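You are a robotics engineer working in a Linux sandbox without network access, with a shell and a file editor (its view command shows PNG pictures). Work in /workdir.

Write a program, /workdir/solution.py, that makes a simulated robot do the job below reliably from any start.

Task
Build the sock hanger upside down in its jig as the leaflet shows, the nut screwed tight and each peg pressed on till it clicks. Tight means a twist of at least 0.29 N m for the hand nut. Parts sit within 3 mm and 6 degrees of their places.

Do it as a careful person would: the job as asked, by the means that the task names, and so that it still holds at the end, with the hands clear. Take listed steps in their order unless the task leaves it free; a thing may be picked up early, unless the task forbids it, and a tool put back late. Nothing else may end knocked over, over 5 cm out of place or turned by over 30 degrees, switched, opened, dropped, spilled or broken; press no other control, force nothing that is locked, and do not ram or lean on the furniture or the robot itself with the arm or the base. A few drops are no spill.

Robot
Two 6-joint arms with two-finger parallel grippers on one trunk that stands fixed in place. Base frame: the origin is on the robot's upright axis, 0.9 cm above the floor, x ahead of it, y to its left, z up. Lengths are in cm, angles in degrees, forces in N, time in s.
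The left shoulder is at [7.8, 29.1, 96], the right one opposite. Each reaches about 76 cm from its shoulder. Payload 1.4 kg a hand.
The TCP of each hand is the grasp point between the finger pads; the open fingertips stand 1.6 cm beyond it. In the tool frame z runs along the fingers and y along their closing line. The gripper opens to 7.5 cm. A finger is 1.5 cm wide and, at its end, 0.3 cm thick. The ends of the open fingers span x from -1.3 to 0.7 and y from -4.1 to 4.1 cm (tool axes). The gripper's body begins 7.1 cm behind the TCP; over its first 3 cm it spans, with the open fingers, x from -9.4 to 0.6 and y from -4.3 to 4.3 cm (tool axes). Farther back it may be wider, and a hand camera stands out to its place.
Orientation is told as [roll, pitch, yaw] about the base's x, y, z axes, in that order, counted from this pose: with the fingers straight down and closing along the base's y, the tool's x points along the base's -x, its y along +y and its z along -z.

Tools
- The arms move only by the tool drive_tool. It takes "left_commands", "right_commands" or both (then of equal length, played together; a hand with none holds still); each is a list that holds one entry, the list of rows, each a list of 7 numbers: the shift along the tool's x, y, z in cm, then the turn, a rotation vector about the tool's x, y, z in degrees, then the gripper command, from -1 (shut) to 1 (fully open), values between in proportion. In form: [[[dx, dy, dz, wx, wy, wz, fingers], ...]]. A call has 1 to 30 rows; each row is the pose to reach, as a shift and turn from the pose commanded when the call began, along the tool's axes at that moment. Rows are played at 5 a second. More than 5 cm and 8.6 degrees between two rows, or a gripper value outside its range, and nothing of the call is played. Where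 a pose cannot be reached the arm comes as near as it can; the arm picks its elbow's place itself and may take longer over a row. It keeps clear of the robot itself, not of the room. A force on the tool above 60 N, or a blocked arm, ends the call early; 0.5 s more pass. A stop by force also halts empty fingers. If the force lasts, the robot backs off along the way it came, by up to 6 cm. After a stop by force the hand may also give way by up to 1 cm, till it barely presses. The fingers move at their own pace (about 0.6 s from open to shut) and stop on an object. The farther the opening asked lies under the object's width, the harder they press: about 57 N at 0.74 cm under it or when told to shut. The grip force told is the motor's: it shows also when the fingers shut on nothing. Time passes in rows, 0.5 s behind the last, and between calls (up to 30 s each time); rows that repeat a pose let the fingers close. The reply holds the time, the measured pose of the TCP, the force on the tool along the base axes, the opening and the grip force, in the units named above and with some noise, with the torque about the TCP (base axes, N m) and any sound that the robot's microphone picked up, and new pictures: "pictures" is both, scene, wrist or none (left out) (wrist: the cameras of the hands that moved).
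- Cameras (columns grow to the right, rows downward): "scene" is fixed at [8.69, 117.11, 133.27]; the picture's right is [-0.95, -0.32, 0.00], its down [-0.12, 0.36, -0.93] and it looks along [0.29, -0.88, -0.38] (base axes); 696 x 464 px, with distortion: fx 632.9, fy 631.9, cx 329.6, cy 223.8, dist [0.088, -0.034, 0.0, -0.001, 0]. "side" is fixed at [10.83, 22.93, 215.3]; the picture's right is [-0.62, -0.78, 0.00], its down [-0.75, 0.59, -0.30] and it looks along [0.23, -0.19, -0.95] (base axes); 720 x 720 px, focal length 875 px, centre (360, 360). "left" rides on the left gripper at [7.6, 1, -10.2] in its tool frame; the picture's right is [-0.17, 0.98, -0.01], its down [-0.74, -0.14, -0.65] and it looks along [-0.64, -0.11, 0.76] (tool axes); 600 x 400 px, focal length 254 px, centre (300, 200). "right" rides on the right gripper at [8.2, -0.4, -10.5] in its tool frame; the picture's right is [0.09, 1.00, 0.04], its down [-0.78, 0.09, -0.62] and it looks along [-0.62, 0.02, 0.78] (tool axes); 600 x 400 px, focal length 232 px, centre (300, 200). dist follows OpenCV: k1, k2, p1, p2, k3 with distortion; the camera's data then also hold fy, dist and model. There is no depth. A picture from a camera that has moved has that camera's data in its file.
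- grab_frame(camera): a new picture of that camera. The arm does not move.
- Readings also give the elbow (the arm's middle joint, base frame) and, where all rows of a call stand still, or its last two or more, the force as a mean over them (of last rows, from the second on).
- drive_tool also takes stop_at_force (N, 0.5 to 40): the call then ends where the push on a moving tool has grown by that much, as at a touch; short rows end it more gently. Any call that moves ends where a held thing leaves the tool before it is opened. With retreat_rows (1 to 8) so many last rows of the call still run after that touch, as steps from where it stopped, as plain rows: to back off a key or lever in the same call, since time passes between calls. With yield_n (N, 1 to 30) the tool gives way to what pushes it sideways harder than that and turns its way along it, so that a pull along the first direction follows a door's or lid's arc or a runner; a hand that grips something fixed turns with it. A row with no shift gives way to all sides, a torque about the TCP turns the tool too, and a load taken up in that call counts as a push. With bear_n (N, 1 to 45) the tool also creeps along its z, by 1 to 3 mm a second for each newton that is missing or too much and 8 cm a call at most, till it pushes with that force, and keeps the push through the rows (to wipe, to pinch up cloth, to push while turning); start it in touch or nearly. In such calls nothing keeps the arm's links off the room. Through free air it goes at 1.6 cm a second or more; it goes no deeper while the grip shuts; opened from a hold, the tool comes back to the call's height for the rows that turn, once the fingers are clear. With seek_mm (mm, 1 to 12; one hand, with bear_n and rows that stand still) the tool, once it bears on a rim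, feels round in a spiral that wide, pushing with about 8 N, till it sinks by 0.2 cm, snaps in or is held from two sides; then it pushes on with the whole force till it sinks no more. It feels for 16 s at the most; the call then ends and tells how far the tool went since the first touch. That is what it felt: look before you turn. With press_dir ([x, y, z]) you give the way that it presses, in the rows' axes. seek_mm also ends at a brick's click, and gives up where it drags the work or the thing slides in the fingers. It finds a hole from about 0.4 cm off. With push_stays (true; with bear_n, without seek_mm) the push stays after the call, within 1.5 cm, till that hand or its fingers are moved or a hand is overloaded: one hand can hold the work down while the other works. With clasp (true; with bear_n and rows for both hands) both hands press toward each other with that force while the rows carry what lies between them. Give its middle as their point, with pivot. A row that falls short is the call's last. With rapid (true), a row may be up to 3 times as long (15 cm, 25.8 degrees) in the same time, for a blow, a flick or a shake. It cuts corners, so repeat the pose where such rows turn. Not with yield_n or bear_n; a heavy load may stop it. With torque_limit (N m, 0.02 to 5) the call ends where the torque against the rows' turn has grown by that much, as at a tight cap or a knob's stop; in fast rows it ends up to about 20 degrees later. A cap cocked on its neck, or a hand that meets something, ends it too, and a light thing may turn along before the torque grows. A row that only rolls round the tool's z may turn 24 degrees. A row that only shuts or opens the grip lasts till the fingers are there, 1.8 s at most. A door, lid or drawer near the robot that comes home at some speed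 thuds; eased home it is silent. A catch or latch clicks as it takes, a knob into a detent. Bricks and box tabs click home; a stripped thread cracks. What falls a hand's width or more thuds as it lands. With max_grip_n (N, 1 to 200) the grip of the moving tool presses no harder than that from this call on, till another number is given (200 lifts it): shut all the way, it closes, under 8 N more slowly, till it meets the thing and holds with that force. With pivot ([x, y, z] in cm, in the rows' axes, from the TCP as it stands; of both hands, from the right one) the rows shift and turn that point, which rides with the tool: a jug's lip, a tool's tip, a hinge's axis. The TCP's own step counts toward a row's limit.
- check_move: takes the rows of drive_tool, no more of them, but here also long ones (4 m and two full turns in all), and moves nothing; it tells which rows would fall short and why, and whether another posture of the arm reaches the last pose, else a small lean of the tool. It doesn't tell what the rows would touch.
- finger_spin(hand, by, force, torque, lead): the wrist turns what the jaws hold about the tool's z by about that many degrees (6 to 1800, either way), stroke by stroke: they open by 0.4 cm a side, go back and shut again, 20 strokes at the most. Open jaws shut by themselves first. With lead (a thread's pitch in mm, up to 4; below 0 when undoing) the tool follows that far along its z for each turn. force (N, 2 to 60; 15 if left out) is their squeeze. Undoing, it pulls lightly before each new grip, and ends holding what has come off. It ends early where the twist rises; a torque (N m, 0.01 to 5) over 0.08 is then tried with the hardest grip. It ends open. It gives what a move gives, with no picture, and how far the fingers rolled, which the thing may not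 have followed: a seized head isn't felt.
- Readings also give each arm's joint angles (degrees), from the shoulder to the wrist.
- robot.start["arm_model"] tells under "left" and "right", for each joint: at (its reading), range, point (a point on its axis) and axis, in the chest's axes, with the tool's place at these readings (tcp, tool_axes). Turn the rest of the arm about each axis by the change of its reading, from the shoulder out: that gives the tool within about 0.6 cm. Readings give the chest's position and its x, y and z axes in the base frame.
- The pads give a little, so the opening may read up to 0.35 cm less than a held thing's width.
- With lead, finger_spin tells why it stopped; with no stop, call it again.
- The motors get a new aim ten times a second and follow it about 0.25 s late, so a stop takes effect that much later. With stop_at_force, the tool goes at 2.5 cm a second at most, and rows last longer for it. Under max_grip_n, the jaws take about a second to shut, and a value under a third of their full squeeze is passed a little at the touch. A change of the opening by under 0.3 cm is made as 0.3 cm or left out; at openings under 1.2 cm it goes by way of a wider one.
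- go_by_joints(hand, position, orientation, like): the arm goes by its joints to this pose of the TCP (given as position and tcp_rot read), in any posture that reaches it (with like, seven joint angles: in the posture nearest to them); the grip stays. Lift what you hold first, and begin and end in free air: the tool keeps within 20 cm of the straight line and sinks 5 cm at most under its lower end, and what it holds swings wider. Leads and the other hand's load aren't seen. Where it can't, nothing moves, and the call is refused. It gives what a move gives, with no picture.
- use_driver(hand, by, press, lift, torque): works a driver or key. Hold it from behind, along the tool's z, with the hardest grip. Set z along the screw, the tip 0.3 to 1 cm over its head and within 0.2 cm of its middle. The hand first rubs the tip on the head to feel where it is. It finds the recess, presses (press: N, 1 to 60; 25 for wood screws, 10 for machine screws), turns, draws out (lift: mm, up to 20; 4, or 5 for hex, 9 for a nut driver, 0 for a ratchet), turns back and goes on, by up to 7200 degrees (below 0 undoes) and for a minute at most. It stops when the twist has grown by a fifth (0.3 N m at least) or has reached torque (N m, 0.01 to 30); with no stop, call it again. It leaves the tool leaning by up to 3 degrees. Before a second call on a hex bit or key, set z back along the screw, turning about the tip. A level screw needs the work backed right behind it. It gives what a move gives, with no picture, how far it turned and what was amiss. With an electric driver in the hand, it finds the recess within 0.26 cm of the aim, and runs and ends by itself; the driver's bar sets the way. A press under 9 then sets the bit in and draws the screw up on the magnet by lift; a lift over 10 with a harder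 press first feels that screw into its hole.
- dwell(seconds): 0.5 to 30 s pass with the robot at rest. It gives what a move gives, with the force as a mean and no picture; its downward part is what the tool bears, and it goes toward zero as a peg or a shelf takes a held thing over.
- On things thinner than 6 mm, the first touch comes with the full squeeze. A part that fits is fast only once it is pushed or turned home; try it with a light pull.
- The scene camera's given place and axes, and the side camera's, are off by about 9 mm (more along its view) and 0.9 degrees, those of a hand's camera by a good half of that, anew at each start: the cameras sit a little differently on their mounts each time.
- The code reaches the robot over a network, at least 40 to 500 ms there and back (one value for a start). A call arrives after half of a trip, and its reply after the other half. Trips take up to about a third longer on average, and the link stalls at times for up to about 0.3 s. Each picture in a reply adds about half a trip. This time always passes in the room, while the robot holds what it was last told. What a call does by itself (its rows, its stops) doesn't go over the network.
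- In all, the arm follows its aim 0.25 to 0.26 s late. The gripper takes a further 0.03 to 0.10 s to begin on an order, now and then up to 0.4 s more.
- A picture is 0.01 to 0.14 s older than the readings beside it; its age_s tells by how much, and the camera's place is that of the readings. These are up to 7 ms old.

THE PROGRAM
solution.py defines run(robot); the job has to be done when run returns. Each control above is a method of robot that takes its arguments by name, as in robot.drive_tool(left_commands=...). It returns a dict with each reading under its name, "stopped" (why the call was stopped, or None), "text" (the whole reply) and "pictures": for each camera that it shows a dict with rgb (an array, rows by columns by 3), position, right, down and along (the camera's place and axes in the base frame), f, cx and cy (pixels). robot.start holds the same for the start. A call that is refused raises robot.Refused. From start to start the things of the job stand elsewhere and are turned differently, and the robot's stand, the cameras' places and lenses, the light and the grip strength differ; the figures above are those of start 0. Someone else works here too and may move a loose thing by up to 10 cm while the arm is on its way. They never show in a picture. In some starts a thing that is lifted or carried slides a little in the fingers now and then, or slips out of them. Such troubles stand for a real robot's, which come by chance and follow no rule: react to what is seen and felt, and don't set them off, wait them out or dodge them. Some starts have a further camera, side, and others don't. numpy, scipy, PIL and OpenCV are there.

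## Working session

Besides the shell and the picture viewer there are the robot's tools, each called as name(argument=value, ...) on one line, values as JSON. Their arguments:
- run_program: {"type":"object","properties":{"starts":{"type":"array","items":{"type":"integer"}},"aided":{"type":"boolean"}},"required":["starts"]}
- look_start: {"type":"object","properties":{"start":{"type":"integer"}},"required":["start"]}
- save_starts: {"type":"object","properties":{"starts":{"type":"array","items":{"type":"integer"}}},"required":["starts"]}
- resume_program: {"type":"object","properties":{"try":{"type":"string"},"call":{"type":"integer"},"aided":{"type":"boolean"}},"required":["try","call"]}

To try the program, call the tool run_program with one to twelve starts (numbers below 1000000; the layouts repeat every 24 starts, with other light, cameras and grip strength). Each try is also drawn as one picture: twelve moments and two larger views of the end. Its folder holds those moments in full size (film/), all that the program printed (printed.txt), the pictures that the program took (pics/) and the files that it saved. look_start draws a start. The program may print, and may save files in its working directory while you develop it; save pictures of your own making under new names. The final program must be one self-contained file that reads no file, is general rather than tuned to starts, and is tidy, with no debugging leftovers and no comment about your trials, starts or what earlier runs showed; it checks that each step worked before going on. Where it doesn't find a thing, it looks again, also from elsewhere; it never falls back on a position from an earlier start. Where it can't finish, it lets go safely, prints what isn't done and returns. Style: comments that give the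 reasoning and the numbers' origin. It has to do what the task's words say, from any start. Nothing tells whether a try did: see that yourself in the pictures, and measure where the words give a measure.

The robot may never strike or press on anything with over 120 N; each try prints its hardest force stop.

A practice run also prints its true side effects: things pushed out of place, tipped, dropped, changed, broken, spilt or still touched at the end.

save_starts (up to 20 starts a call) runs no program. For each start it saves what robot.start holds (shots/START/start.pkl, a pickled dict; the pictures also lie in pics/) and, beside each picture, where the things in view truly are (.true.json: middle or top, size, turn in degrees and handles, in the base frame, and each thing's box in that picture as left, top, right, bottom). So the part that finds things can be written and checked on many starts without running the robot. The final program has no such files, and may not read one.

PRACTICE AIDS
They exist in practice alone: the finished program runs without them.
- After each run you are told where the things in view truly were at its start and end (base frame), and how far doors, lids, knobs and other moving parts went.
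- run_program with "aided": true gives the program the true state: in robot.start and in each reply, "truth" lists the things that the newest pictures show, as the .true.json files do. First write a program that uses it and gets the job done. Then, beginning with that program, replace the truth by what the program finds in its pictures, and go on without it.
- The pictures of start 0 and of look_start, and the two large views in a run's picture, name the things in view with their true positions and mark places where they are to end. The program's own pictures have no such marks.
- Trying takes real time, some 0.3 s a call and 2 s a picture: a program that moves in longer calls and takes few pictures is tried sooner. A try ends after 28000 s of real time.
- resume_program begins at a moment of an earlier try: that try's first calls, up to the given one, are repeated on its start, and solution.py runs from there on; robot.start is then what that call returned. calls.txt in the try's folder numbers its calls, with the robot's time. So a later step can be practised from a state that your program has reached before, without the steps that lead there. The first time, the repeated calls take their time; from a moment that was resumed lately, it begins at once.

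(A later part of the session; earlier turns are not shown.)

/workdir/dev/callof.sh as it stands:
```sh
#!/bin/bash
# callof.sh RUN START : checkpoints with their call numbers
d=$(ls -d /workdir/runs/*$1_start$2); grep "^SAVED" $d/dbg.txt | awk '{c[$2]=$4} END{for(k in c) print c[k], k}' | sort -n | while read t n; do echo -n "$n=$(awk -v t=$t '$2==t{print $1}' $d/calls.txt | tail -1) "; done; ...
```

```bash
cd /workdir && cat src/40_hand.py
```

```text
# ---------------------------------------------------------------------------
# A hand: its motion, its readings and the room that it takes up
# ---------------------------------------------------------------------------

class Setback(Exception):
    """A step did not work; the job looks again and tries anew."""


class Mishap(Exception):
    """Something has gone wrong that the robot can't put right."""


def tool_reading(reply, side):
    axes = Rotation.from_euler("xyz", reply[side + "_tcp_rot"], degrees=True).as_matrix()
    return pose(reply[side + "_position"], axes @ DOWN)


def finger_points():
    """Points on the +y finger, each with the room it wants: little at the tip, which the camera guides."""
    out = []
    for z in (1.58, 1.15, 0.6, 0.0, -0.6, -1.3, -2.2, -3.1, -4.0, -5.3, -6.3):
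        far = np.interp(z, (-5.3, -4.0, -1.06, 1.58), (-9.4, -5.6, -2.93, -0.7))
        inner, outer = (np.interp(z, (-5.0, -1.06, 1.58), ys) for ys in ((0.33, 0.07, 0.0), (2.4, 0.75, 0.28)))
        room = np.interp(z, (-5.3, 0.0, 1.58), (0.7, 0.3, 0.22))
        out += [(x, y, z, room) for x in np.linspace(far, 0.55, 3 if z > 1 else 5 if z > -1 else 8) for y in (inner, outer)]
    return np.array(out)


def body_points(camera):
    """The same for the gripper's body, its motor and plug, and the camera on its rod; round parts count as balls."""
    palm = [(x, y, z, 0.8) for x in np.linspace(-9.4, 0.6, 8) for y in np.linspace(-4.3, 4.3, 7) for z in (-7.1, -9.3)]
    motor = [(x, y, z, 1.0) for z in range(-20, -9, 2) for x, y, _ in circle(3.0, 0, -4.4, sides=10)]
    plug = [(-9.4, y, z, 0.8) for y in (-1.5, 0, 1.5) for z in (-10.7, -12)]
    middle = camera[:3, 3] - camera[:3, 2]
    cube = [(*(middle + camera[:3, :3] @ corner), 1.2) for corner in itertools.product((-1.2, 0, 1.2), repeat=3)]
    rod = [(x, middle[1], middle[2], 1.8) for x in np.linspace(0, middle[0], 6)]
    return np.array(palm + motor + plug + cube + rod)


class Hand:
    OPEN = 7.5
    # Measured on the robot: a joint trails its command by about this much before friction lets it
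    # move, downward and upward, and this is its stiffness in N cm per degree.
    LEAD = np.array([[-0.4, -1.8, -1.2, -1.4, -1.0, -0.95], [0.35, 1.35, 0.95, 1.2, 1.05, 0.9]])
    STIFFNESS = np.array([80, 80, 80, 10, 10, 10]) * 100 * RAD
    PULSE_GAIN = np.array([0.25, 0.5, 0.5, 0.38, 0.28, 0.38])  # the share of a one-row pulse, beyond the lead, that it follows
    PULSE_SCATTER = np.array([0.09, 0.25, 0.25, 0.14, 0.08, 0.1])
    FINGER_POINTS = finger_points()
    SWIVEL_MOTOR = np.vstack([circle(3.1, out, sides=12) for out in np.linspace(3, 8.5, 5)])  # along the fifth joint's axis

    def __init__(self, robot, side, estimator):
        self.robot, self.side, self.estimator = robot, side, estimator
        view = robot.start["pictures"][side]
        u, _, v = np.linalg.svd(np.transpose([view["right"], view["down"], view["along"]]))
        self.model = estimator.add_arm(side, inverse(tool_reading(robot.start, side)) @ pose(view["position"], u @ v))
        self.gains = white_balance(view["rgb"])
        self.fingers = Thing("fingers", fingers_at(self.OPEN), "dark", pose(), self.model, False)
        self.palm = Thing("palm", PALM, "dark", pose(), self.model, False)
        self.body = body_points(self.model.bracket)
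        self.park = np.array([60 if side == "left" else -60, -12, 14, 80, 0, 0.0])  # folded, out to its side
        self.berth = Thing("berth", PALM, "dark", chain(side, self.park)[0], scales=False)
        self.friction, self.held, self.opening = self.LEAD.copy(), None, self.OPEN
        self.strayed = self.heard_snap = False
        self.threshold = 1.2 * self.LEAD  # the pulse that just moves a joint
        self.read(robot.start)
        self.aim = self.model.joints.copy()

    @property
    def parked(self):
        return np.abs(self.model.links - self.park).max() < 8

    @property
    def load(self):
        return self.held and (self.held, self.held.frame)

    @property
    def lead(self):
        return self.lead_at(self.model.joints)

    def lead_at(self, joints):
        """The shoulder's friction grows with its load, that is, with how far out the wrist stands."""
        reach = max(norm((chain(self.side, joints)[1][4] - MOUNT[self.side])[:2]), 22)
        return self.friction + np.outer((-0.042, 0.027), np.eye(6)[1]) * (reach - 40)

    def learn(self, moved, share):
        """Correct the leads by how far the joints trail that have just moved up (1) or down (-1), unless one is held back."""
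        excess = (self.aim - self.model.joints - self.lead) * (moved == [[-1], [1]])
        if (excess * moved).max() < 1.0:
            self.friction = np.clip(self.friction + share * np.clip(excess, -0.7, 0.7), self.LEAD - 0.6, self.LEAD + 0.6)

    def read(self, reply):
        self.reply, self.gap = reply, reply[self.side + "_finger_gap"]
        self.heard_snap |= "snap" in reply["text"]
        self.estimator.arm_moved(self.model, solve_joints(self.side, tool_reading(reply, self.side)))
        self.fingers.shape = fingers_at(self.gap)
        log_call(self, reply)  #DBG

    def points(self, links, gap):
        """The tool's pose at these joint angles, points on the hand and forearm, and the room each wants."""
        tool, pivots, axes = chain(self.side, links)
        finger = self.FINGER_POINTS + (0, gap / 2, 0, 0)
        local = np.vstack([finger, finger * (1, -1, 1, 1), self.body])
        forearm = (np.linspace(pivots[2], pivots[3], 5)[:, None] + 4 * np.vstack([np.eye(3), -np.eye(3)])).reshape(-1, 3)
        skin = np.vstack([forearm, pivots[4] + self.SWIVEL_MOTOR @ (axes[3], np.cross(axes[4], axes[3]), axes[4])])
        points = apply(self.model.mount, np.vstack([apply(tool, local[:, :3]), skin]))
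        return self.model.mount @ tool, points, np.append(local[:, 3], np.full(len(skin), 1.5))

    def play(self, aims, opening=None, picture=False, pace=1.0, **options):
        """Command a series of motor angles, in rows short enough for the robot."""
        self.opening = self.opening if opening is None else min(opening, self.OPEN)
        steps = []
        for last, aim in zip([self.aim, *aims], aims):
            for count in itertools.count(1):
                between = np.linspace(last, aim, count + 1)
                tools = [chain(self.side, joints)[0] for joints in between]
                moves = [inverse(a) @ b for a, b in zip(tools, tools[1:])]
                if all(norm(m[:3, 3]) < 4.7 * pace and np.trace(m) > 2 + 2 * math.cos(7.8 * pace * RAD) for m in moves):
                    break
            steps += zip(between[1:], tools[1:])
        while steps:
            start, rows = inverse(chain(self.side, self.aim)[0]), []
            while steps and len(rows) < 30 and (not rows or norm(rows[-1][3:6]) < 100):
                self.aim, tool = steps.pop(0)
                move = start @ tool
                rows.append([float(value) for value in (*move[:3, 3], *turn_of(move[:3, :3]), 2 * self.opening / self.OPEN - 1)])
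            if picture and not steps:
                options["pictures"] = "wrist"
            self.read(self.robot.drive_tool(**{self.side + "_commands": [rows]}, **options))
            if self.reply["stopped"] or "out of reach" in self.reply["text"]:
                self.aim, self.strayed = self.model.joints.copy(), True
                raise Setback(f"the {self.side} arm stopped: {self.reply['stopped'] or 'out of reach'}")

    def resync(self):
        """After a stop the commanded pose is unknown; an absolute move to where the hand is makes it known."""
        if self.strayed:
            self.aim, self.strayed = self.model.joints.copy(), False
            with contextlib.suppress(self.robot.Refused):
                self.read(self.robot.go_by_joints(hand=self.side, position=self.reply[self.side + "_position"],
                                                  orientation=self.reply[self.side + "_tcp_rot"]))

    def follow(self, path, share=1.0, free=True, **options):
        """Take the joints along a path of true angles, leading each by what its friction holds back."""
        before = last = self.model.joints
        lead, aims = self.aim - before, []
        for links in path:
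            joints = self.model.joints_for(links)
            step = joints - last
            # A joint that is to rest gets half its lead, so that the motors' noise doesn't shift it.
            lead, former = np.where(np.abs(step) > 0.05, share * np.where(step < 0, *self.lead_at(joints)), lead / 2), lead
            if not aims or np.abs(lead - former).max() > 1.5:
                aims.append(last + 0.8 * lead)
            aims.append(joints + lead)
            last = joints
        aims = list(np.clip(aims, JOINT_MIN, JOINT_MAX))
        final = np.abs(aims[-1] - aims[-2]).max()
        if final > 3:  # slow down at the end, or the arm would coast past
            aims.insert(-1, aims[-1] + (aims[-2] - aims[-1]) / final)
        self.play(aims, **options)
        went = self.model.joints - before
        log_lead(self, went, step)  #DBG
        if free:  # or else what the hand touches has held the joints back too
            self.learn(np.sign(step) * (np.minimum(went * np.sign(step), np.abs(step)) > 0.25), 0.15)

    def move(self, tool, **options):
        """Move the tool straight to a pose."""
        start = self.model.pose
        shift, spin = tool[:3, 3] - start[:3, 3], turn_of(tool[:3, :3] @ start[:3, :3].T)
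        count = int(max(norm(shift) / 2.5, norm(spin) / 7)) + 1
        self.follow([self.model.links_for(nudged(start, shift * k / count, spin * k / count))
                     for k in range(1, count + 1)], **options)

    def settle(self, tool, within, tries=4):
        """Correct by the readings till the fingertips are where the pose puts them; height counts half."""
        weights = np.diag([1, 1, 0.5])
        for _ in range(tries):
            at = apply(self.model.pose, Z)
            miss = weights @ (apply(tool, Z) - at)
            if norm(miss) < within:
                break
            if norm(miss) > 0.7:
                self.move(tool, share=0.9)
            else:
                self.pulse(self.small_step(weights @ jacobian(self.side, self.model.links, at)[:3], miss))

    def small_step(self, effects, miss):
        """A step of the joints that makes up for a miss. Each joint that moves adds scatter, so few are used."""
        options = []
        for used in map(list, itertools.chain(*(itertools.combinations(range(6), n + 1) for n in range(len(miss))))):
            wanted = np.zeros(6)
            wanted[used] = np.linalg.lstsq(np.vstack([effects[:, used], 0.02 * np.eye(len(used))]), np.pad(miss, (0, len(used))), rcond=None)[0]
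            scatter = (self.PULSE_SCATTER * ramp(np.abs(wanted), 0.02, 0.06) + 0.3 * np.abs(wanted)) * norm(effects.T)
            options.append((norm(np.hstack([scatter, 2 * (miss - effects @ wanted), 0.05 * wanted])), wanted))
        wanted = min(options, key=lambda option: option[0])[1]
        return wanted / max(1, norm(wanted))

    def pulse(self, wanted):
        """Make small steps by a short pulse, which the joints follow only in part: that is finer than a steady command."""
        before, way = self.model.joints, ((wanted > 0).astype(int), np.arange(6))
        share = ramp(np.abs(wanted), 0.02, 0.06)
        self.play([before + share * self.threshold[way] + wanted / self.PULSE_GAIN, before + wanted + self.lead.mean(0)])
        short = wanted - (self.model.joints - before)
        self.threshold[way] += share * np.clip(0.4 * short / self.PULSE_GAIN, -0.3, 0.3)
        self.threshold = self.LEAD * np.clip(self.threshold / self.LEAD, 0.6, 2.4)
        dbg('     pulse want', wanted, 'got', self.model.joints - before)  #DBG

    def jog(self, step):
        """Turn one joint a little; friction holds the others just where they are."""
        self.play([self.model.joints + step + np.select([step < 0, step > 0], self.lead, self.lead.mean(0))])

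    def lift(self, at, rise):
        """Raise a point a little, by the shoulder alone."""
        self.jog(np.eye(6)[1] * rise / jacobian(self.side, self.model.links, at)[2, 1])
        self.learn(-np.eye(6)[1], 0.5)

    def line_up(self, point, target, within):
        """Bring a point of the tool to where the shoulder alone will let it down on the target."""
        for count in range(10):
            at = apply(self.model.pose, point)
            rates = jacobian(self.side, self.model.links, at)[:3]
            landing = np.eye(3)[:2] - np.outer(rates[:2, 1] / rates[2, 1], Z)
            miss = landing @ (target - at)
            dbg('     line', -miss, 'air %.2f' % (at - target)[2])  #DBG
            wanted = self.small_step(landing @ rates, miss)
            air = (at - target)[2] + min(rates[2] @ wanted, 0)
            if air < 0.1:
                self.lift(at, 0.3 - air)
            elif norm(miss) > within + 0.003 * count:
                self.pulse(wanted)
            else:
                break

    def shaken(self, aim, strength):
        """Rows that shake the wrist about a command: that frees its friction, so a part can centre itself."""
        return [aim + strength * self.LEAD[1] * (0, 0, 0, pitch, swivel, pitch) for pitch, swivel in
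                ((1, 0), (-1, 1), (1, -1), (-1, 1), (0, -1), (0, 0))]

    def land(self, point, target):
        """Let a point of the tool down by the shoulder, till it bears on the target or has dropped past it."""
        at = apply(self.model.pose, point)
        middle = self.model.joints + self.lead.mean(0)
        down = np.eye(6)[1] * (self.lead[1, 1] + ((target - at)[2] - 0.7) / jacobian(self.side, self.model.links, at)[2, 1])
        # The wrist leans against the landing, but by less than would move it in the air.
        brace = np.clip(self.push_offset(at, -Z * 2), 0.6 * self.lead[0], 0.6 * self.lead[1]) * (0, 0, 0, 1, 1, 1)
        self.play([middle + 0.5 * down, middle + down, middle + down + brace])
        for _ in range(3):  # where friction has held the shoulder back, go on for as long as the point sinks
            height = apply(self.model.pose, point)[2]
            if height > target[2] + 0.12:
                self.play([self.aim + 0.45 * np.eye(6)[1]])
            if apply(self.model.pose, point)[2] > height - 0.05 and height < target[2] + 0.6:
                break

    def sink(self, point, force, depth, strength, rub=0):
        """Push a point of the tool straight down with a light force, shaking the wrist.

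        With rub, it first rubs along the closing line with that force, and twists by as many degrees, while the push grows.
        """
        joints, tool, at = self.model.joints, self.model.pose, apply(self.model.pose, point)
        step = self.model.links_for(nudged(tool, -Z * depth)) - self.model.links
        lead = np.where(step < 0, *self.lead) * ramp(np.abs(step), 0, 0.2) * (0, 1, 1, 0.5, 0, 0)
        down, across = step + lead + self.push_offset(at, -Z * force), self.push_offset(at, tool[:3, 1] * rub)
        twist = self.model.links_for(pose(at, turn(Z * rub)) @ pose(-at) @ tool) - self.model.links
        rubbing = [joints + down * (0.35 + 0.04 * row) + across * math.sin(1.3 * row) + twist * math.sin(0.8 * row) for row in range(16 * (rub > 0))]
        self.play(rubbing + [joints + down] + self.shaken(joints + down, strength), picture=True)

    def push_offset(self, point, force):
        """How far beyond their angles the joints must be commanded to press with a force at a point."""
        return jacobian(self.side, self.model.links, point)[:3].T @ force / RAD / self.STIFFNESS

    def strongest_push(self, point, force, leans):
        """The offsets that press down with a force, or None if the robot would count the arm as blocked.

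        It does once a joint trails by 30 degrees or the tool by 40. A push that leans outward bends the soft wrist less.
        """
        outward, axes = unit((point - MOUNT[self.side]) * (1, 1, 0)), chain(self.side, self.model.links)[2]
        offsets = (self.push_offset(point, force * (outward * math.tan(lean * RAD) - Z)) for lean in leans)
        return next((offset for offset in offsets if np.abs(offset).max() < 29 and norm(offset @ axes) < 40), None)

    def wring(self, path, limits):
        """Turn clockwise step by step, till the twist (N cm) passes that step's limit or the grip slips; gives the twists.

        Only the wrist's last joint is asked: the others' friction is far greater than the twist.
        """
        twists = np.full(len(path), np.nan)
        with contextlib.suppress(Setback):
            for step, links in enumerate(path):
                self.follow([links], free=not np.any(twists > 15))
                twists[step] = (self.STIFFNESS * (self.aim - self.model.joints - self.LEAD[1]))[5]
                dbg("     twist %.0f" % twists[step])  #DBG
                if twists[step] > limits[step]:
                    break
        self.relax()
        return twists

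    def relax(self):
        """Command the joints to where they are, so that they push no more."""
        self.resync()
        with contextlib.suppress(Setback):
            self.play([self.model.joints + self.lead.mean(0)])
        self.resync()

    def rest(self):
        """A stop of the other arm sets this one's command to its readings too; so make it that already."""
        self.resync()
        if np.abs(self.aim - self.model.joints).max() > 0.3:
            self.play([self.model.joints])

    def grip(self, opening, picture=False):
        self.play([self.aim] * 2, opening, picture)

    def picture(self):
        data = self.reply["pictures"].get(self.side) or self.robot.grab_frame(camera=self.side)["pictures"][self.side]
        picture = Picture(data, self.gains, self.model)
        picture.hidden = picture.mask([self.fingers, self.palm], 1.0, 3)
        return picture
```

```bash
cd /workdir && grep -n "pull\|PRESS\|SETBACK" runs/042_start18/printed.txt | head -60; dev/callof.sh 042 18
```

```text
stock=26 teal1.0=195 teal2.0=234 teal3.0=268 teal4.0=289 orange1.0=306 dark0.5=353 dark1.0=643 yellow1.0=668 yellow2.0=707 yellow3.0=733 yellow4.0=760 blue1.0=782 blue2.0=828 blue2.5=1542 blue3.0=1585 blue4.0=1630 red0.0=1650 red1.0=1672 
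```

```bash
cd /workdir && ls runs/042_start18 | head -40; cat dev/span.sh; grep -h "  pull" runs/0{36,37,38,39,40,41,42}_*/log*.txt 2>/dev/null | cut -c1-220 | head -80
```

```text
blue1.0.pkl
blue2.0.pkl
blue2.5.pkl
blue3.0.pkl
blue4.0.pkl
calls.txt
dark0.5.pkl
dark1.0.pkl
dbg.txt
film
film.png
lead.txt
orange1.0.pkl
pics
printed.txt
red0.0.pkl
red1.0.pkl
solution.py
stock.pkl
teal1.0.pkl
teal2.0.pkl
teal3.0.pkl
teal4.0.pkl
v
yellow1.0.pkl
yellow2.0.pkl
yellow3.0.pkl
yellow4.0.pkl
#!/bin/bash
# span.sh RUN START T0 T1 [all] : log between two clock times
awk -v a=$3 -v b=$4 '/^   \. t/{t=substr($2,2)+0} t>=a && t<=b' /workdir/runs/*$1_start$2/dbg.txt | grep -v "pulse want\|^      " | ( [ -n "$5" ] && cat || grep -v "^     line\|line_up\|travel<\|^SAVED" ) | sed 's/TRUE-est/T/; s/  */ /g; s/\[ /[/g; s/ yaw [-0-9.\/]*//; s/<thread<mount//' | cut -c1-190
```

```bash
cd /workdir && cat src/90_dbg.py; cat src/25_kit.py
```

```text
def draw_fit(im, fit, k, org=(0, 0)):
    if not hasattr(fit, 'dbg'): return
    pixels, normals, misses, left, found, trust, hits = fit.dbg
    if len(pixels) != len(fit.border): return
    for p, n, m, l, h, b in zip(pixels, normals, misses, left, hits, fit.border):
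        q = (p + n * (m - l) + .5 - org) * k - .5
        cv2.circle(im, (int(q[0] * 8), int(q[1] * 8)), 6 if k < 2.5 else 9, ((0, 255, 0) if b else (255, 255, 0)) if h else ((0, 0, 255) if b else (255, 0, 255)), -1, cv2.LINE_AA, 3)


def crop_fit(fit, size=400, more=()):
    pic = fit.picture
    px = fit.dbg[0] if hasattr(fit, 'dbg') else pic.project(fit.thing.position[None])[0]
    c = (px.min(0) + px.max(0)) / 2; r = max((px.max(0) - px.min(0)).max() / 2 + 8, 25)
    k = size / (2 * r); org = c - r + .5
    M = np.array([[k, 0, (.5 - org[0]) * k - .5], [0, k, (.5 - org[1]) * k - .5]])
    im = cv2.warpAffine(np.clip(pic.rgb[..., ::-1], 0, 255).astype(np.uint8), M, (size, size), flags=cv2.INTER_CUBIC)
    for f in (fit, *more): draw_fit(im, f, k, org)
    return im




import os, pickle, time, sys
np.set_printoptions(precision=2, suppress=True, linewidth=250, legacy="1.25")
DBG = dict(calls=-2, pic=None, n=0, im=None, on=True, truth=None, clock=0., setbacks=0, most=14)


def dbg(*a):
    if DBG['on']: print(*a, file=open('dbg.txt', 'a'))


def log_call(hand, r):
    DBG['calls'] += 1; DBG['truth'] = r.get('truth'); DBG['clock'] = r['clock']
    ex = [l for l in r['text'].split('\n') if l.strip() and not l.startswith(('left_', 'right_', 'chest', 'clock', 'left joints allow', 'right joints allow', 'pictures', 'picture'))]
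    f = sys._getframe(2); names = []
    while f and len(names) < 4: names.append(f.f_code.co_name); f = f.f_back
    if hasattr(hand, 'aim'):
        dbg('   .', 't%.1f' % r['clock'], hand.side[0], '<'.join(n for n in names if n not in ('play', 'follow')), hand.model.pose[:3, 3], 'lag', (hand.aim - hand.model.joints).round(1), 'F', r[hand.side + '_force'], 'gap', hand.gap, r['stopped'] or '', ex or '')


def flush_pic():
    if DBG['im'] is not None:
        os.makedirs('v', exist_ok=True); cv2.imwrite('v/%03d.jpg' % DBG['n'], DBG['im'], [cv2.IMWRITE_JPEG_QUALITY, 88])


def log_fit(hand, picture, fit):
    if not DBG['on']: return
    if DBG['pic'] is not picture:
        flush_pic(); DBG['pic'] = picture; DBG['n'] += 1
        DBG['im'] = cv2.resize(np.clip(picture.rgb[..., ::-1], 0, 255).astype(np.uint8), None, fx=2, fy=2, interpolation=cv2.INTER_CUBIC)
    if fit is not None and fit.outline > 15:
        draw_fit(DBG['im'], fit, 2)
        dbg('      v%d' % DBG['n'], fit.thing.kind, fit.thing.material, 'sup %.2f out %.0f shown %.2f sur %.1f' % (fit.support, fit.outline, fit.shown, fit.surprise), fit.change)


NAMES = dict(arm='hanger arm', disc='clamp disc', nut='hand nut', peg='swivel peg', hub='hanger hub', board='pin board')
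MIDS = dict(arm=1.02, disc=0.41, nut=1.27, peg=2.68, hub=-1.63, board=0.8)


def truth_of(thing, scale, frame=None):
    if not DBG['truth'] or thing.kind not in NAMES: return ''
    frame = thing.pose if frame is None else frame
    c = apply(frame, Z * MIDS[thing.kind] * scale)
    L = [t for t in DBG['truth'] if t['name'] == NAMES[thing.kind]]
    if not L: return ''
    t = min(L, key=lambda t: norm(t['centre'] - c))
    return 'TRUE-est %s tilt %s/%.0f yaw %s/%.0f foot %s' % (t['centre'] - c, t['tilt'], angle_between(frame[:3, 2], Z), t['yaw'], heading(frame[:3, 0]), t['foot_top_z'])


def log_lead(hand, went, step):
    if DBG['on']: print(hand.side, *np.concatenate([hand.model.joints, hand.aim - hand.model.joints, went, step]).round(2), file=open('lead.txt', 'a'))


def checkpoint(W, name, *more):
    rb = W.hands[0].robot
    if not DBG['on']: return
    for h in W.hands: h.robot = None
    tr, W.troubles = W.troubles, None
    import types
    m = sys.modules.setdefault(Thing.__module__, types.ModuleType(Thing.__module__))
    for k, v in globals().items():
        if isinstance(v, type) and v.__module__ == Thing.__module__: setattr(m, k, v)
    pickle.dump((W, *more), open(name + '.pkl', 'wb')); dbg("SAVED", name, "clock", DBG["clock"])
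    for h in W.hands: h.robot = rb
    W.troubles = tr


def restore(robot, path):
    import types
    m = sys.modules.setdefault(Thing.__module__, types.ModuleType(Thing.__module__))
    for k, v in globals().items():
        if isinstance(v, type) and v.__module__ == Thing.__module__: setattr(m, k, v)
    W, *more = pickle.load(open(path, 'rb'))
    for h in W.hands: h.robot = robot; h.__dict__.setdefault('heard_snap', False)
    W.troubles = (Setback, robot.Refused) if robot else (Setback,); W.planner = Raker(W); W.__dict__.setdefault('ready', set()); W.__dict__.setdefault('strokes_left', 50)
    for m, seats in W.seats.items():
        for s in seats: s.__dict__.setdefault('fast', bool(s.part) and m in ('teal', 'orange')); s.__dict__.setdefault('tried', False)
    return (W, *more)


# ---------------------------------------------------------------------------
# The kit. Its dimensions were measured in close pictures from many sides, at
# the size at which a hanger arm is 14.4 cm long; the estimator finds the size
# of the kit at hand. Each part has its origin in the middle of its foot and z
# upward, as it will sit in the hanger.
# ---------------------------------------------------------------------------

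PLATE = 0.8  # thickness of the jig's base and of the pin board
DECK = 7.6  # height of the jig's posts and of the hub's plate, on which the arms lie
PIN_RADIUS, PIN_HEIGHT, SCREW_HEIGHT = 2.86, 1.05, 3.1  # on the hub
ARM_HALF_WIDTH, ARM_HEIGHT, ARM_HOLE, ARM_STUDS = 0.75, 1.07, -6.065, {"yellow": -0.765, "blue": 5.98}
DISC_RADIUS, DISC_HEIGHT = 2.76, 0.8
NUT_RADIUS, NUT_HEIGHT = 1.31, 1.54
PEG_RADIUS, PEG_LENGTH = 0.805, 5.33
STUD_RADIUS, STUD_HEIGHT = 0.27, 0.91
LEAFLET_LEAN = 29
TABLE_GUESS = 74.0  # a usual table; it only starts the search, and the cameras find the true height


def stud(foot, x=0.0, y=0.0, height=STUD_HEIGHT, radius=STUD_RADIUS):
    return lathe([(radius, foot), (radius, foot + height)], x, y, 12)


PEG_JAW = ([(0.46, 1.27), (0.74, 1.27), (0.57, 3.08), (0.21, 3.08)],
           [(0, 3.08), (0.57, 3.08), (0.635, 4.2), (0.32, PEG_LENGTH), (0, 4.98)])
SHAPES = {
    "jig": Shape([solid @ turn(Z * 45).T for solid in (box(-12.97, 12.97, -12.97, 12.97, 0, PLATE),
                                                       box(-3.81, 3.81, -3.81, 3.81, PLATE, 7.05))]
                 + four_times(box(9.7, 15.39, -1.1, 1.1, PLATE, DECK)), 0.6),
    "hub": Shape([lathe([(4.63, -0.39), (4.63, 0)], sides=64), lathe([(0.86, 0), (0.86, ARM_HEIGHT)]),
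                  stud(ARM_HEIGHT, height=SCREW_HEIGHT - ARM_HEIGHT, radius=0.36)]
                 + four_times(stud(0, PIN_RADIUS, height=PIN_HEIGHT))
                 + four_times(box(1.95, 4.42, 0.845, 1.1, 0, 0.62)) + four_times(box(1.95, 4.42, -1.1, -0.845, 0, 0.62)),
                 0.27),
    "board": Shape([box(-8.15, 8.15, -8.15, 8.15, 0, PLATE)]
                   + [stud(PLATE, x, y, 0.7, 0.245) for x in (-5.48, 0, 5.48) for y in (-5.48, 0, 5.48)], 0.47),
    "leaflet": Shape([box(0, 0.3, -21, 21, 0, 30) @ turn(Y * LEAFLET_LEAN).T], 1.0),
    "arm": Shape([box(-7.2, 7.2, -ARM_HALF_WIDTH, ARM_HALF_WIDTH, 0, ARM_HEIGHT)]
                 + [stud(ARM_HEIGHT, x) for x in ARM_STUDS.values()], 0.27, [circle(0.34, ARM_HEIGHT, ARM_HOLE, sides=12)]),
    "disc": Shape([lathe([(DISC_RADIUS, 0), (DISC_RADIUS, DISC_HEIGHT)], sides=48)], 0.27,
                  [circle(0.41, DISC_HEIGHT, sides=12)]),
    "nut": Shape([lathe([(NUT_RADIUS, 0), (NUT_RADIUS, 1.3), (1.17, NUT_HEIGHT)]), stud(NUT_HEIGHT)], 0.19),
    "peg": Shape([lathe([(PEG_RADIUS, 0), (PEG_RADIUS, 1.27)])]
                 + [slab([(side * x, z) for x, z in outline], 0.578) for side in (1, -1) for outline in PEG_JAW], 0.17),
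}
CLOUDS = {kind: SHAPES[kind].cloud(0.5) for kind in ("arm", "disc", "nut", "peg")}

# The robot's own shapes, measured the same way. A finger's origin lies on its pad, level with the TCP.
FINGER_TIP, FINGER_WAIST = (-0.7, 0.54, 0, 0.283, 1.58), (-2.93, 0.535, 0.066, 0.75, -1.06)
FINGER_ROOT, FINGER_END = (-5.9, 0.595, 0.329, 2.337, -4.975), (-5.9, 0.595, 0.37, 2.52, -6.2)
SHUT_TIP = frustum((*FINGER_TIP[:2], -FINGER_TIP[3], *FINGER_TIP[3:]))[0]
PALM = Shape([box(-9.4, 0.7, -7, 7, -9, -5.7)], 5)  # as far as it hides things from its camera
SHELF = Shape([box(-9, 15, -42.5, 42.5, 79, 87.5), lathe([(5, 87), (5, 150)])], 5)  # the arms stand on it


@functools.lru_cache(64)
def fingers_at(gap):
    solids = frustum(FINGER_TIP, FINGER_WAIST), frustum(FINGER_WAIST, FINGER_ROOT, FINGER_END)
    return Shape([(solid + Y * gap / 2) * (1, side, 1) for side in (1, -1) for solid in solids], 0.27)
```

```bash
cd /workdir && for f in runs/04[0-2]_*/dbg.txt; do echo $f; grep "  pull" $f | sed 's/TRUE-est/T/g; s/  */ /g; s/\[ /[/g; s/ yaw [-0-9.\/]*//g' | cut -c1-170; done
```

```text
runs/040_start11/dbg.txt
 pull [0.1 0.12 0.54] kin 0.74 sup 0.94 T [0.54 0.19 -0.19] tilt 2/3 foot [82.8, 88.2] BASE T [0.55 0.19 -0.08] tilt 0/1 foot [81.2, 83.3]
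 pull [0.01 0. 0.53] kin 0.85 sup 0.89 T [0.54 0.18 -0.3 ] tilt 2/3 foot [82.8, 88.2] BASE T [0.55 0.19 0.02] tilt 0/1 foot [81.2, 83.4]
 pull [0.06 -0.2 0.62] kin 0.82 sup 0.81 T [0.46 0.34 -0.21] tilt 1/2 foot [82.8, 88.2] BASE T [0.59 0.26 -0.03] tilt 0/1 foot [81.2, 83.3]
 pull [0.06 -0.12 0.61] kin 0.87 sup 0.71 T [0.44 0.35 -0.26] tilt 1/2 foot [82.9, 88.2] BASE T [0.59 0.26 0.07] tilt 0/1 foot [81.2, 83.3]
 pull [0.31 -0.02 1.02] kin 0.80 sup 0.95 T [0.42 0.14 -0.28] tilt 2/2 foot [82.8, 88.2] BASE T [0.53 0.13 0.09] tilt 1/1 foot [81.3, 83.5]
 pull [0.5 -0. 1.4] kin 1.47 sup 0.96 T [0.48 0.13 -0.33] tilt 3/3 foot [83.4, 88.8] BASE T [0.73 -0.02 0.71] tilt 2/1 foot [81.7, 84.3]
 pull [0.52 -0.05 1.43] kin 1.30 sup 0.96 T [0.36 0.27 -0.33] tilt 5/5 foot [83.2, 88.6] BASE T [0.63 0.07 0.52] tilt 2/1 foot [81.5, 84.0]
 pull [0.39 -0.07 1.1 ] kin 0.98 sup 0.97 T [0.41 0.24 -0.42] tilt 4/1 foot [82.8, 88.3] BASE T [0.58 0.07 0.12] tilt 1/1 foot [81.3, 83.5]
 pull [0.57 -0.02 1.36] kin 1.43 sup 0.95 T [0.38 0.2 -0.35] tilt 4/2 foot [83.3, 88.7] BASE T [0.69 -0.05 0.55] tilt 2/1 foot [81.6, 84.1]
 pull [0.18 -0.06 0.7 ] kin 0.98 sup 0.90 T [0.39 0.18 -0.38] tilt 6/4 foot [82.8, 88.3] BASE T [0.49 0.08 0.17] tilt 1/1 foot [81.3, 83.5]
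 pull [0.54 -0.02 1.33] kin 1.20 sup 0.98 T [0.45 0.18 -0.4 ] tilt 6/4 foot [83.0, 88.5] BASE T [0.59 0.08 0.37] tilt 1/1 foot [81.4, 83.8]
 pull [0.44 0.01 1.24] kin 1.50 sup 0.93 T [0.43 0.2 -0.41] tilt 2/1 foot [83.3, 88.7] BASE T [0.69 0.07 0.66] tilt 2/1 foot [81.6, 84.2]
 pull [0.45 0.01 1.21] kin 1.65 sup 0.86 T [0.41 0.13 -0.45] tilt 1/2 foot [83.5, 88.8] BASE T [0.69 -0.04 0.78] tilt 3/1 foot [81.7, 84.3]
 pull [0.42 -0.02 1.28] kin 1.13 sup 0.94 T [0.41 0.2 -0.41] tilt 1/3 foot [82.9, 88.3] BASE T [0.62 0.1 0.19] tilt 1/1 foot [81.3, 83.6]
 pull [0.46 -0.03 1.4 ] kin 1.40 sup 0.92 T [0.46 0.22 -0.47] tilt 2/3 foot [83.1, 88.5] BASE T [0.62 0.07 0.5 ] tilt 2/1 foot [81.4, 83.9]
 pull [0.58 -0.03 1.8 ] kin 1.85 sup 0.97 T [0.48 0.19 -0.5 ] tilt 3/5 foot [83.5, 88.9] BASE T [0.73 -0.01 0.91] tilt 3/1 foot [81.7, 84.4]
 pull [0.42 -0.04 1.2 ] kin 1.24 sup 0.94 T [0.44 0.23 -0.5 ] tilt 4/1 foot [82.9, 88.3] BASE T [0.63 0.09 0.22] tilt 1/1 foot [81.3, 83.6]
 pull [0.58 -0.02 1.52] kin 1.70 sup 0.96 T [0.39 0.27 -0.45] tilt 4/1 foot [83.3, 88.8] BASE T [0.73 0.06 0.73] tilt 2/1 foot [81.6, 84.2]
 pull [0.66 -0.03 1.76] kin 1.87 sup 0.95 T [0.37 0.18 -0.51] tilt 5/2 foot [83.5, 88.9] BASE T [0.74 -0.03 0.84] tilt 3/1 foot [81.7, 84.4]
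 pull [0.48 -0.07 1.35] kin 1.24 sup 0.96 T [0.41 0.26 -0.57] tilt 6/4 foot [82.8, 88.3] BASE T [0.62 0.08 0.24] tilt 1/1 foot [81.3, 83.6]
 pull [0.35 -0.06 1.39] kin 1.59 sup 0.93 T [0.44 0.25 -0.54] tilt 3/2 foot [83.2, 88.6] BASE T [0.7 -0. 0.63] tilt 2/1 foot [81.5, 84.0]
 pull [0.43 -0.02 1.53] kin 1.66 sup 0.86 T [0.44 0.21 -0.5 ] tilt 2/2 foot [83.3, 88.7] BASE T [0.75 0.05 0.64] tilt 2/1 foot [81.6, 84.1]
 pull [0.49 0. 1.71] kin 1.87 sup 0.96 T [0.46 0.12 -0.6 ] tilt 3/2 foot [83.4, 88.8] BASE T [0.72 -0.05 0.85] tilt 3/1 foot [81.6, 84.3]
 pull [0.24 -0.1 0.93] kin 1.21 sup 0.96 T [0.4 0.21 -0.53] tilt 4/2 foot [82.8, 88.2] BASE T [0.51 0.06 0.16] tilt 1/1 foot [81.2, 83.5]
 pull [0.35 -0.06 1.27] kin 1.37 sup 0.93 T [0.46 0.21 -0.59] tilt 4/2 foot [82.9, 88.3] BASE T [0.61 0.06 0.36] tilt 1/1 foot [81.3, 83.6]
 pull [0.49 0.02 1.44] kin 2.08 sup 0.88 T [0.42 0.15 -0.6 ] tilt 4/2 foot [83.6, 89.1] BASE T [0.82 -0.04 1.07] tilt 3/1 foot [81.8, 84.6]
 pull [0.45 -0.05 1.51] kin 1.52 sup 0.95 T [0.4 0.28 -0.62] tilt 3/1 foot [83.0, 88.4] BASE T [0.62 0.06 0.49] tilt 1/1 foot [81.4, 83.8]
 pull [0.41 -0.08 1.49] kin 1.48 sup 0.96 T [0.44 0.24 -0.59] tilt 1/1 foot [83.1, 88.4] BASE T [0.62 0.05 0.48] tilt 1/1 foot [81.4, 83.8]
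 pull [0.47 -0.04 1.56] kin 2.06 sup 0.85 T [0.41 0.18 -0.55] tilt 1/2 foot [83.6, 88.9] BASE T [0.71 -0.05 0.99] tilt 3/1 foot [81.8, 84.5]
 pull [0.54 0.03 1.74] kin 2.14 sup 0.90 T [0.44 0.22 -0.62] tilt 2/4 foot [83.7, 89.0] BASE T [0.81 -0.03 1.1 ] tilt 3/1 foot [81.8, 84.6]
 pull [0.65 0.06 2.05] kin 2.77 sup 0.85 T [0.4 0.24 -0.65] tilt 2/5 foot [84.3, 89.6] BASE T [0.91 -0.03 1.7 ] tilt 5/1 foot [82.2, 85.4]
 pull [0.03 -0.35 -0.39] kin -0.39 sup 0.00 T [0.59 0.06 -0.4 ] tilt 3/3 foot [81.3, 86.7] BASE T [4.98 4.93 0.09] tilt 3/0 foot [80.9, 83.5]
 pull [0.2 -0.35 0.03] kin 0.03 sup 0.00 T [0.56 0.06 -0.42] tilt 4/4 foot [81.7, 87.1] BASE T [4.98 4.93 0.09] tilt 3/0 foot [80.9, 83.5]
runs/041_start11/dbg.txt
 pull [0.08 0.05 0.57] T [0.56 0.2 -0.05] tilt 2/2 foot [82.8, 88.2] BASE T [0.63 0.19 -0.1 ] tilt 0/1 foot [81.2, 83.3]
 pull [1.26 1.02 1.41] T [0.49 0.14 0.09] tilt 2/3 foot [83.7, 89.1] BASE T [0.61 0.21 -0.03] tilt 0/2 foot [81.2, 83.3]
 pull [0.89 0.87 1.15] T [0.51 0.19 0.05] tilt 3/4 foot [83.4, 88.8] BASE T [0.56 0.16 -0.03] tilt 0/2 foot [81.2, 83.3]
 pull [0.05 0.22 0.57] T [0.45 0.02 0.04] tilt 2/2 foot [82.8, 88.2] BASE T [0.52 0.32 -0.02] tilt 0/2 foot [81.2, 83.3]
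 pull [0.09 -0.06 0.6 ] T [0.45 0.15 -0.08] tilt 1/1 foot [82.8, 88.1] BASE T [0.55 0.07 -0.02] tilt 0/2 foot [81.2, 83.3]
 pull [-0.08 -0.01 0.73] T [0.6 0.21 0.01] tilt 4/4 foot [83.0, 88.4] BASE T [0.59 0.23 0.1 ] tilt 1/0 foot [81.3, 83.6]
 pull [0.23 0.34 0.6 ] T [0.52 0.07 -0.04] tilt 1/1 foot [82.8, 88.1] BASE T [0.75 0.3 -0.09] tilt 0/1 foot [81.2, 83.3]
 pull [-0.3 0.37 1.05] T [0.53 -0. -0.21] tilt 2/2 foot [83.2, 88.5] BASE T [0.31 0.25 0.2 ] tilt 1/3 foot [81.4, 83.7]
 pull [0.04 0.15 0.51] T [0.54 0.07 0.06] tilt 1/1 foot [82.9, 88.2] BASE T [0.57 0.19 0.1 ] tilt 1/1 foot [81.3, 83.5]
 pull [1.42 0.96 1.89] T [0.6 0.26 -0.02] tilt 4/4 foot [84.1, 89.5] BASE T [0.63 0.18 -0.03] tilt 0/0 foot [81.2, 83.3]
 pull [1.42 1.08 1.32] T [0.55 0.18 0.05] tilt 2/3 foot [83.6, 88.9] BASE T [0.61 0.16 -0.03] tilt 0/0 foot [81.2, 83.3]
 pull [1.35 0.85 1.61] T [0.49 0.19 -0.04] tilt 2/2 foot [83.8, 89.2] BASE T [0.59 0.14 -0.03] tilt 0/0 foot [81.2, 83.3]
 pull [0.29 0.08 0.63] T [0.46 0.21 -0.05] tilt 1/0 foot [82.9, 88.2] BASE T [0.68 0.21 -0.02] tilt 0/0 foot [81.2, 83.3]
 pull [0.14 0. 0.59] T [0.49 0.11 -0.01] tilt 2/1 foot [85.2, 90.5] BASE T [0.62 0.17 -0.03] tilt 0/0 foot [83.1, 85.7]
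runs/042_start0/dbg.txt
 pull [0.95 1.17 1.38] T [0.41 -0.14 0.04] tilt 3/3 foot [83.3, 88.8] BASE T [0.36 0.04 -0.08] tilt 0/2 foot [80.8, 82.9]
runs/042_start12/dbg.txt
runs/042_start15/dbg.txt
 pull [0.8 1.64 1.6 ] T [-0.1 -0.41 0.12] tilt 5/5 foot [84.1, 89.4] BASE T [-0.08 -0.34 0.22] tilt 0/2 foot [81.5, 83.6]
 pull [0.64 1.21 1.71] T [-0.04 -0.42 0.11] tilt 4/4 foot [84.2, 89.5] BASE T [-0.08 -0.5 0.22] tilt 0/1 foot [81.5, 83.6]
 pull [0.62 1.85 1.47] T [-0.06 -0.48 0.1 ] tilt 4/4 foot [84.0, 89.3] BASE T [-0.12 -0.53 0.18] tilt 0/1 foot [81.5, 83.6]
runs/042_start17/dbg.txt
runs/042_start18/dbg.txt
 pull [-0.28 1.04 1.35] T [0.19 0.42 -0. ] tilt 3/3 foot [83.0, 88.3] BASE T [0.14 0.66 0.07] tilt 0/1 foot [80.6, 82.7]
 pull [-0.27 0.96 1.55] T [0.28 0.39 0.1 ] tilt 2/3 foot [83.2, 88.5] BASE T [0.26 0.65 0.07] tilt 0/2 foot [80.6, 82.7]
 pull [0.72 1.13 1.66] T [0.07 0.67 0.1 ] tilt 5/5 foot [83.3, 88.7] BASE T [0.18 0.71 0.08] tilt 0/2 foot [80.6, 82.7]
 pull [0.73 1.06 1.38] T [0.13 0.77 0.08] tilt 5/6 foot [83.1, 88.4] BASE T [0.21 0.74 0.07] tilt 0/2 foot [80.6, 82.7]
 pull [-0.31 1.13 0.95] T [0.5 0.35 0.38] tilt 4/4 foot [82.8, 88.1] BASE T [0.51 0.59 0.13] tilt 0/0 foot [80.6, 82.7]
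 pull [-0.27 1.09 1.37] T [0.54 0.41 0.36] tilt 6/2 foot [83.2, 88.6] BASE T [0.42 0.51 0.14] tilt 0/0 foot [80.6, 82.7]
 pull [0.03 1.17 1.87] T [0.47 0.4 0.37] tilt 6/2 foot [83.8, 89.1] BASE T [0.45 0.59 0.15] tilt 0/0 foot [80.6, 82.7]
 pull [-0.27 1.1 1.32] T [0.58 0.36 0.44] tilt 6/3 foot [83.2, 88.6] BASE T [0.48 0.56 0.16] tilt 0/1 foot [80.6, 82.7]
 pull [-0.05 1.07 1.34] T [0.5 0.35 0.53] tilt 7/2 foot [83.3, 88.6] BASE T [0.51 0.62 0.17] tilt 0/1 foot [80.6, 82.7]
 pull [-0.17 1.07 1.16] T [0.62 0.4 0.52] tilt 4/3 foot [83.1, 88.4] BASE T [0.46 0.59 0.18] tilt 0/1 foot [80.6, 82.7]
 pull [-0.62 2.28 2.45] T [0.48 0.4 0.53] tilt 5/3 foot [84.4, 89.8] BASE T [0.45 0.6 0.17] tilt 0/1 foot [80.6, 82.7]
 pull [0.44 0.18 1.18] T [0.12 0.64 -0.16] tilt 5/4 foot [82.6, 88.0] BASE T [0.41 0.45 0.06] tilt 0/1 foot [80.6, 82.7]
 pull [0.14 1.41 1.82] T [0.56 0.65 -0.23] tilt 2/2 foot [83.2, 88.4] BASE T [0.46 0.6 0.11] tilt 0/0 foot [80.6, 82.7]
 pull [-0.6 0.43 1.79] T [0.2 0.39 -0.25] tilt 5/5 foot [82.9, 88.2] BASE T [0.12 0.55 0.21] tilt 0/0 foot [80.6, 82.7]
runs/042_start19/dbg.txt
 pull [1.45 0.6 2.16] T [0.76 -0.43 -0.17] tilt 6/5 foot [85.0, 90.6] BASE T [0.89 -0.33 -0.1 ] tilt 0/1 foot [82.0, 84.1]
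```

```bash
cd /workdir && grep -n "PRESS\|SETBACK\|SAVED blue" runs/042_start18/dbg.txt | head -12; grep -n "  pull" runs/042_start18/dbg.txt | tail -3 | cut -c1-60
```

```text
1037:SETBACK the fingers have missed the peg
3048:SAVED blue1.0 clock 1567.5
3270:SAVED blue2.0 clock 1646.0
3977:SETBACK the peg did not find its pin
4123:SAVED blue2.5 clock 1977.7
4124:PRESS right (0, 1.5, 0, 12) 131 -93
4177:SAVED blue2.5 clock 2007.7
4185:PRESS right (0, 1.5, 0, 12) 131 -93
4237:SAVED blue2.5 clock 2042.3
4245:PRESS right (0, 1.5, 0, 12) 131 -93
4298:SAVED blue2.5 clock 2078.3
4306:PRESS right (0, 1.5, 0, 12) 131 -93
4087:  pull [0.44 0.18 1.18] TRUE-est [ 0.12  0.64 -0.16] ti
5482:  pull [0.14 1.41 1.82] TRUE-est [ 0.56  0.65 -0.23] ti
5690:  pull [-0.6   0.43  1.79] TRUE-est [ 0.2   0.39 -0.25]
```

```bash
cd /workdir && sed -n 4040,4240p runs/042_start18/dbg.txt | grep -v "pulse want\|^      \|^     line\|line_up\|travel<" | sed 's/TRUE-est/T/g; s/  */ /g; s/\[ /[/g; s/ yaw [-0-9.\/]*//g' | cut -c1-170 | grep -v "click<" | head -90
```

```text
 hover [0.04 0.11 1.32] T [0.23 0.59 -0.04] tilt 2/0 foot [83.0, 88.2]
 . t1937.6 l land<landings<plug [41.59 -16.15 85.98] lag [0. 2.1 -0.1 1. 0.2 -0.1] F [-2.4, 4.2, 5.3] gap 1.0 
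 . t1938.8 l land<landings<plug [41.58 -16.15 85.96] lag [0. 2.4 -0.2 1.2 0.2 -0. ] F [-2.2, 4.8, 6.7] gap 1.0 
 . t1941.6 l sink<push<landings [41.62 -16.21 85.91] lag [-0. 2.3 -0.5 2.4 -0.1 0.1] F [-3.7, 6.4, 6.0] gap 1.0 
 land [0.08 -0.04 1.14] want [0. 0. 0.87] T [0.11 0.63 -0.14] tilt 3/2 foot [82.6, 87.9]
 . t1945.1 l sink<push<plug [41.68 -16.21 85.72] lag [0. 4.2 1. 10.2 0. 0.1] F [-3.7, 5.7, 10.9] gap 1.0 
 . t1946.8 l relax<clings<plug [41.75 -16.22 86.14] lag [0.1 -0. -0.1 0.3 -0.2 0.2] F [-1.5, 2.2, -0.1] gap 1.0 
 . t1947.8 l jog<lift<clings [41.77 -16.2 86.21] lag [0.1 -2.5 -0.2 -0. -0. 0.1] F [1.2, -1.7, -6.6] gap 1.0 
 . t1948.8 l jog<clings<plug [42.23 -15.9 86.12] lag [1.3 -0.5 -0.1 -0.3 0.3 -0. ] F [-1.8, -0.9, -1.2] gap 1.0 
 pull [0.44 0.18 1.18] T [0.12 0.64 -0.16] tilt 5/4 foot [82.6, 88.0] BASE T [0.41 0.45 0.06] tilt 0/1 foot [80.6, 82.7]
 . t1950.7 l move<plug [41.84 -16.19 86.13] lag [-0.4 -2.3 1. 1.7 -0.8 0.8] F [4.2, -5.8, -7.9] gap 1.0 
 press 9 [-0.1, -0.7, 8.7] [0.03 0.11 -0.31] False
 press 10 [-1.1, 0.6, 9.5] [0.03 0.14 -0.44] False
 press 11 [-0.6, 1.5, 11.2] [-0.03 0.12 -0.5 ] False
 press 13 [0.1, 0.3, 11.4] [-0.01 0.14 -0.53] False
 press 14 [-0.7, 1.3, 14.1] [0. 0.15 -0.56] False
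 press 16 [-0.8, 1.4, 14.6] [-0.02 0.2 -0.63] False
 press 18 [-0.5, 2.4, 17.2] [-0.12 0.32 -0.85] False
 press 20 [-1.1, 3.6, 18.9] [-0.1 0.3 -0.92] False
 . t1961.0 l relax<let_go<mount [41.93 -16.07 85.95] lag [-0.1 -0. 0.2 0.9 -0.1 0.6] F [-1.3, 1.5, 1.3] gap 1.0 
 . t1962.5 l grip<let_go<mount [41.91 -16.06 85.85] lag [-0.1 -0. 0.3 0.5 -0.1 0.6] F [-1.2, 1.3, 0.1] gap 2.29 
 . t1964.1 l move<let_go [42.05 -16.18 89.8 ] lag [0.3 -1.9 1.1 1.3 -0.9 0.2] F [3.1, -8.3, -6.3] gap 2.29 
 CONFIRM 0.40/0.97 0.69/0.80 shift 0.54 T [0.39 1. 0.42] tilt 3/0 foot [82.6, 87.9]
 CONFIRM 0.12/0.98 0.24/0.76 shift 0.51 T [0.47 0.95 0.45] tilt 3/0 foot [82.6, 87.9]
SAVED blue2.5 clock 1977.7
PRESS right (0, 1.5, 0, 12) 131 -93
 . t1982.1 r pulse<settle<press_home [42.15 -16.55 90.15] lag [0.3 -1.1 -0.2 -0.3 0. 0.3] F [5.1, 2.7, -0.5] gap 4.18 
 . t1983.3 r pulse<settle<press_home [42.54 -16.27 90.24] lag [0.2 -0.1 -0.4 0.3 -0.3 0.1] F [1.4, 1.0, -0.3] gap 4.18 
 . t1985.0 r move<settle [42.49 -16.59 86. ] lag [0. 1.5 0.8 -1.7 -1. -0.7] F [-0.2, 0.4, 3.1] gap 4.18 
 at grasp err [-0.03 -0.01 0.23] T [0.45 0.4 0.1 ] tilt 3/3 foot [82.6, 87.9]
 . t1986.4 r grip<shut<press_home [42.63 -16.6 85.92] lag [0. 1.5 0.6 -1. -0.9 -0.3] F [2.2, 1.4, 4.7] gap 1.63 
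 press 9 [-0.9, 1.0, 7.4] [-0.05 0.03 -0.06] False
 press 10 [-0.7, -0.2, 7.8] [-0.05 0.04 -0.09] False
 press 11 [0.6, 2.3, 10.8] [-0.08 0.05 -0.11] False
 press 13 [2.8, 1.3, 12.1] [-0.07 0.06 -0.14] False
 press 14 [0.7, 1.1, 12.6] [-0.08 0.06 -0.18] False
 press 16 [0.3, 0.9, 15.2] [-0.1 0.08 -0.22] False
 press 18 [2.5, 2.0, 17.6] [-0.11 0.08 -0.26] False
 press 20 [2.4, 0.8, 20.0] [-0.16 0.07 -0.3 ] False
 press 22 [1.9, 1.6, 21.2] [-0.29 0.04 -0.44] False
 press 25 [1.2, 1.7, 22.7] [-0.36 0.02 -0.54] False
 press 28 [1.3, 2.1, 25.3] [-0.41 0.02 -0.59] False
 press 32 [1.0, 1.2, 26.1] [-0.54 -0.01 -0.93] False
 press 35 [0.4, 0.6, 30.3] [-0.62 -0.03 -1.06] False
 press 40 [1.0, 2.2, 34.0] [-0.63 -0. -1.17] False
 press 45 [0.6, 2.1, 37.5] [-0.68 0.01 -1.23] False
 press 50 [3.1, 2.5, 43.0] [-0.74 0.02 -1.35] False
 . t2004.4 r relax<press_home<fill [42.55 -16.51 85.71] lag [0.2 1.2 0.5 -0.3 0.7 0.4] F [-3.2, -1.3, 5.7] gap 1.63 
 . t2005.8 r grip<press_home<fill [42.55 -16.52 85.7 ] lag [0.2 1.2 0.5 -0.3 0.7 0.3] F [-1.8, -0.3, 3.4] gap 4.14 
 . t2007.7 r move<press_home [42.62 -16.62 91.31] lag [-0.2 -2. -1.2 1.4 0.2 -0.5] F [-1.3, 0.2, -4.9] gap 4.14 
SAVED blue2.5 clock 2007.7
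 CONFIRM 0.89/0.88 0.66/0.69 shift 0.31 T [0.47 0.45 0.09] tilt 4/4 foot [82.6, 87.9]
PRESS right (0, 1.5, 0, 12) 131 -93
 . t2016.8 r pulse<settle<press_home [42.49 -16.38 91.03] lag [0.3 -0.3 -0.5 0.3 -0.1 0.6] F [-1.1, -0.8, -1.7] gap 4.11 
 . t2018.1 r pulse<settle<press_home [42.22 -16.42 90.08] lag [0.3 -0.8 -0.4 -0.3 -0.1 0.3] F [3.1, 1.9, -0.7] gap 4.11 
 . t2019.7 r move<settle [42.39 -16.57 85.96] lag [0.4 1.2 0.9 -1.5 -1.2 -0.6] F [0.1, -0.8, 4.4] gap 4.11 
 at grasp err [-0.02 0.05 0.06] T [0.56 0.44 -0.03] tilt 4/4 foot [82.6, 87.9]
 . t2021.1 r grip<shut<press_home [42.51 -16.55 85.9 ] lag [0.5 1.1 0.8 -1.1 -1.2 -0.6] F [2.5, 1.3, 5.2] gap 1.63 
 press 9 [-1.5, -0.6, 7.5] [-0.04 0.01 -0.09] False
 press 10 [2.2, 2.7, 9.5] [-0.04 0.01 -0.1 ] False
 press 11 [-2.1, -0.7, 10.5] [-0.06 0.02 -0.14] False
 press 13 [-0.4, 0.6, 11.0] [-0.07 0.01 -0.19] False
 press 14 [-1.3, -0.1, 12.3] [-0.09 0. -0.23] False
 press 16 [2.9, 1.3, 14.9] [-0.11 0.03 -0.24] False
 press 18 [3.0, 2.1, 18.0] [-0.11 0.03 -0.28] False
 press 20 [0.0, 0.3, 17.9] [-0.14 0.06 -0.33] False
 press 22 [0.7, 1.3, 20.6] [-0.17 0.04 -0.36] False
 press 25 [0.7, 1.1, 22.5] [-0.36 -0.01 -0.56] False
 press 28 [1.9, 0.1, 25.2] [-0.38 0. -0.6 ] False
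 press 32 [2.9, 2.0, 27.1] [-0.51 -0.03 -0.95] False
 press 35 [5.2, 2.6, 31.9] [-0.58 -0.06 -1.08] False
 press 40 [0.7, 1.2, 35.3] [-0.64 -0.05 -1.17] False
 press 45 [3.7, 2.9, 38.8] [-0.69 -0.04 -1.28] False
 press 50 [1.7, 2.2, 43.5] [-0.72 -0.01 -1.39] False
 . t2039.1 r relax<press_home<fill [42.38 -16.52 85.65] lag [0.1 1.3 0.3 -0.1 0.7 0.3] F [-1.6, -0.4, 6.3] gap 1.63 
 . t2040.5 r grip<press_home<fill [42.37 -16.52 85.65] lag [0.1 1.3 0.3 -0.1 0.7 0.3] F [0.9, 0.3, 3.6] gap 4.11 
 . t2042.3 r move<press_home [42.32 -16.64 91.34] lag [-0.2 -1.4 -1.8 1.7 0.3 0.1] F [-1.1, 0.4, -5.1] gap 4.11 
SAVED blue2.5 clock 2042.3
```

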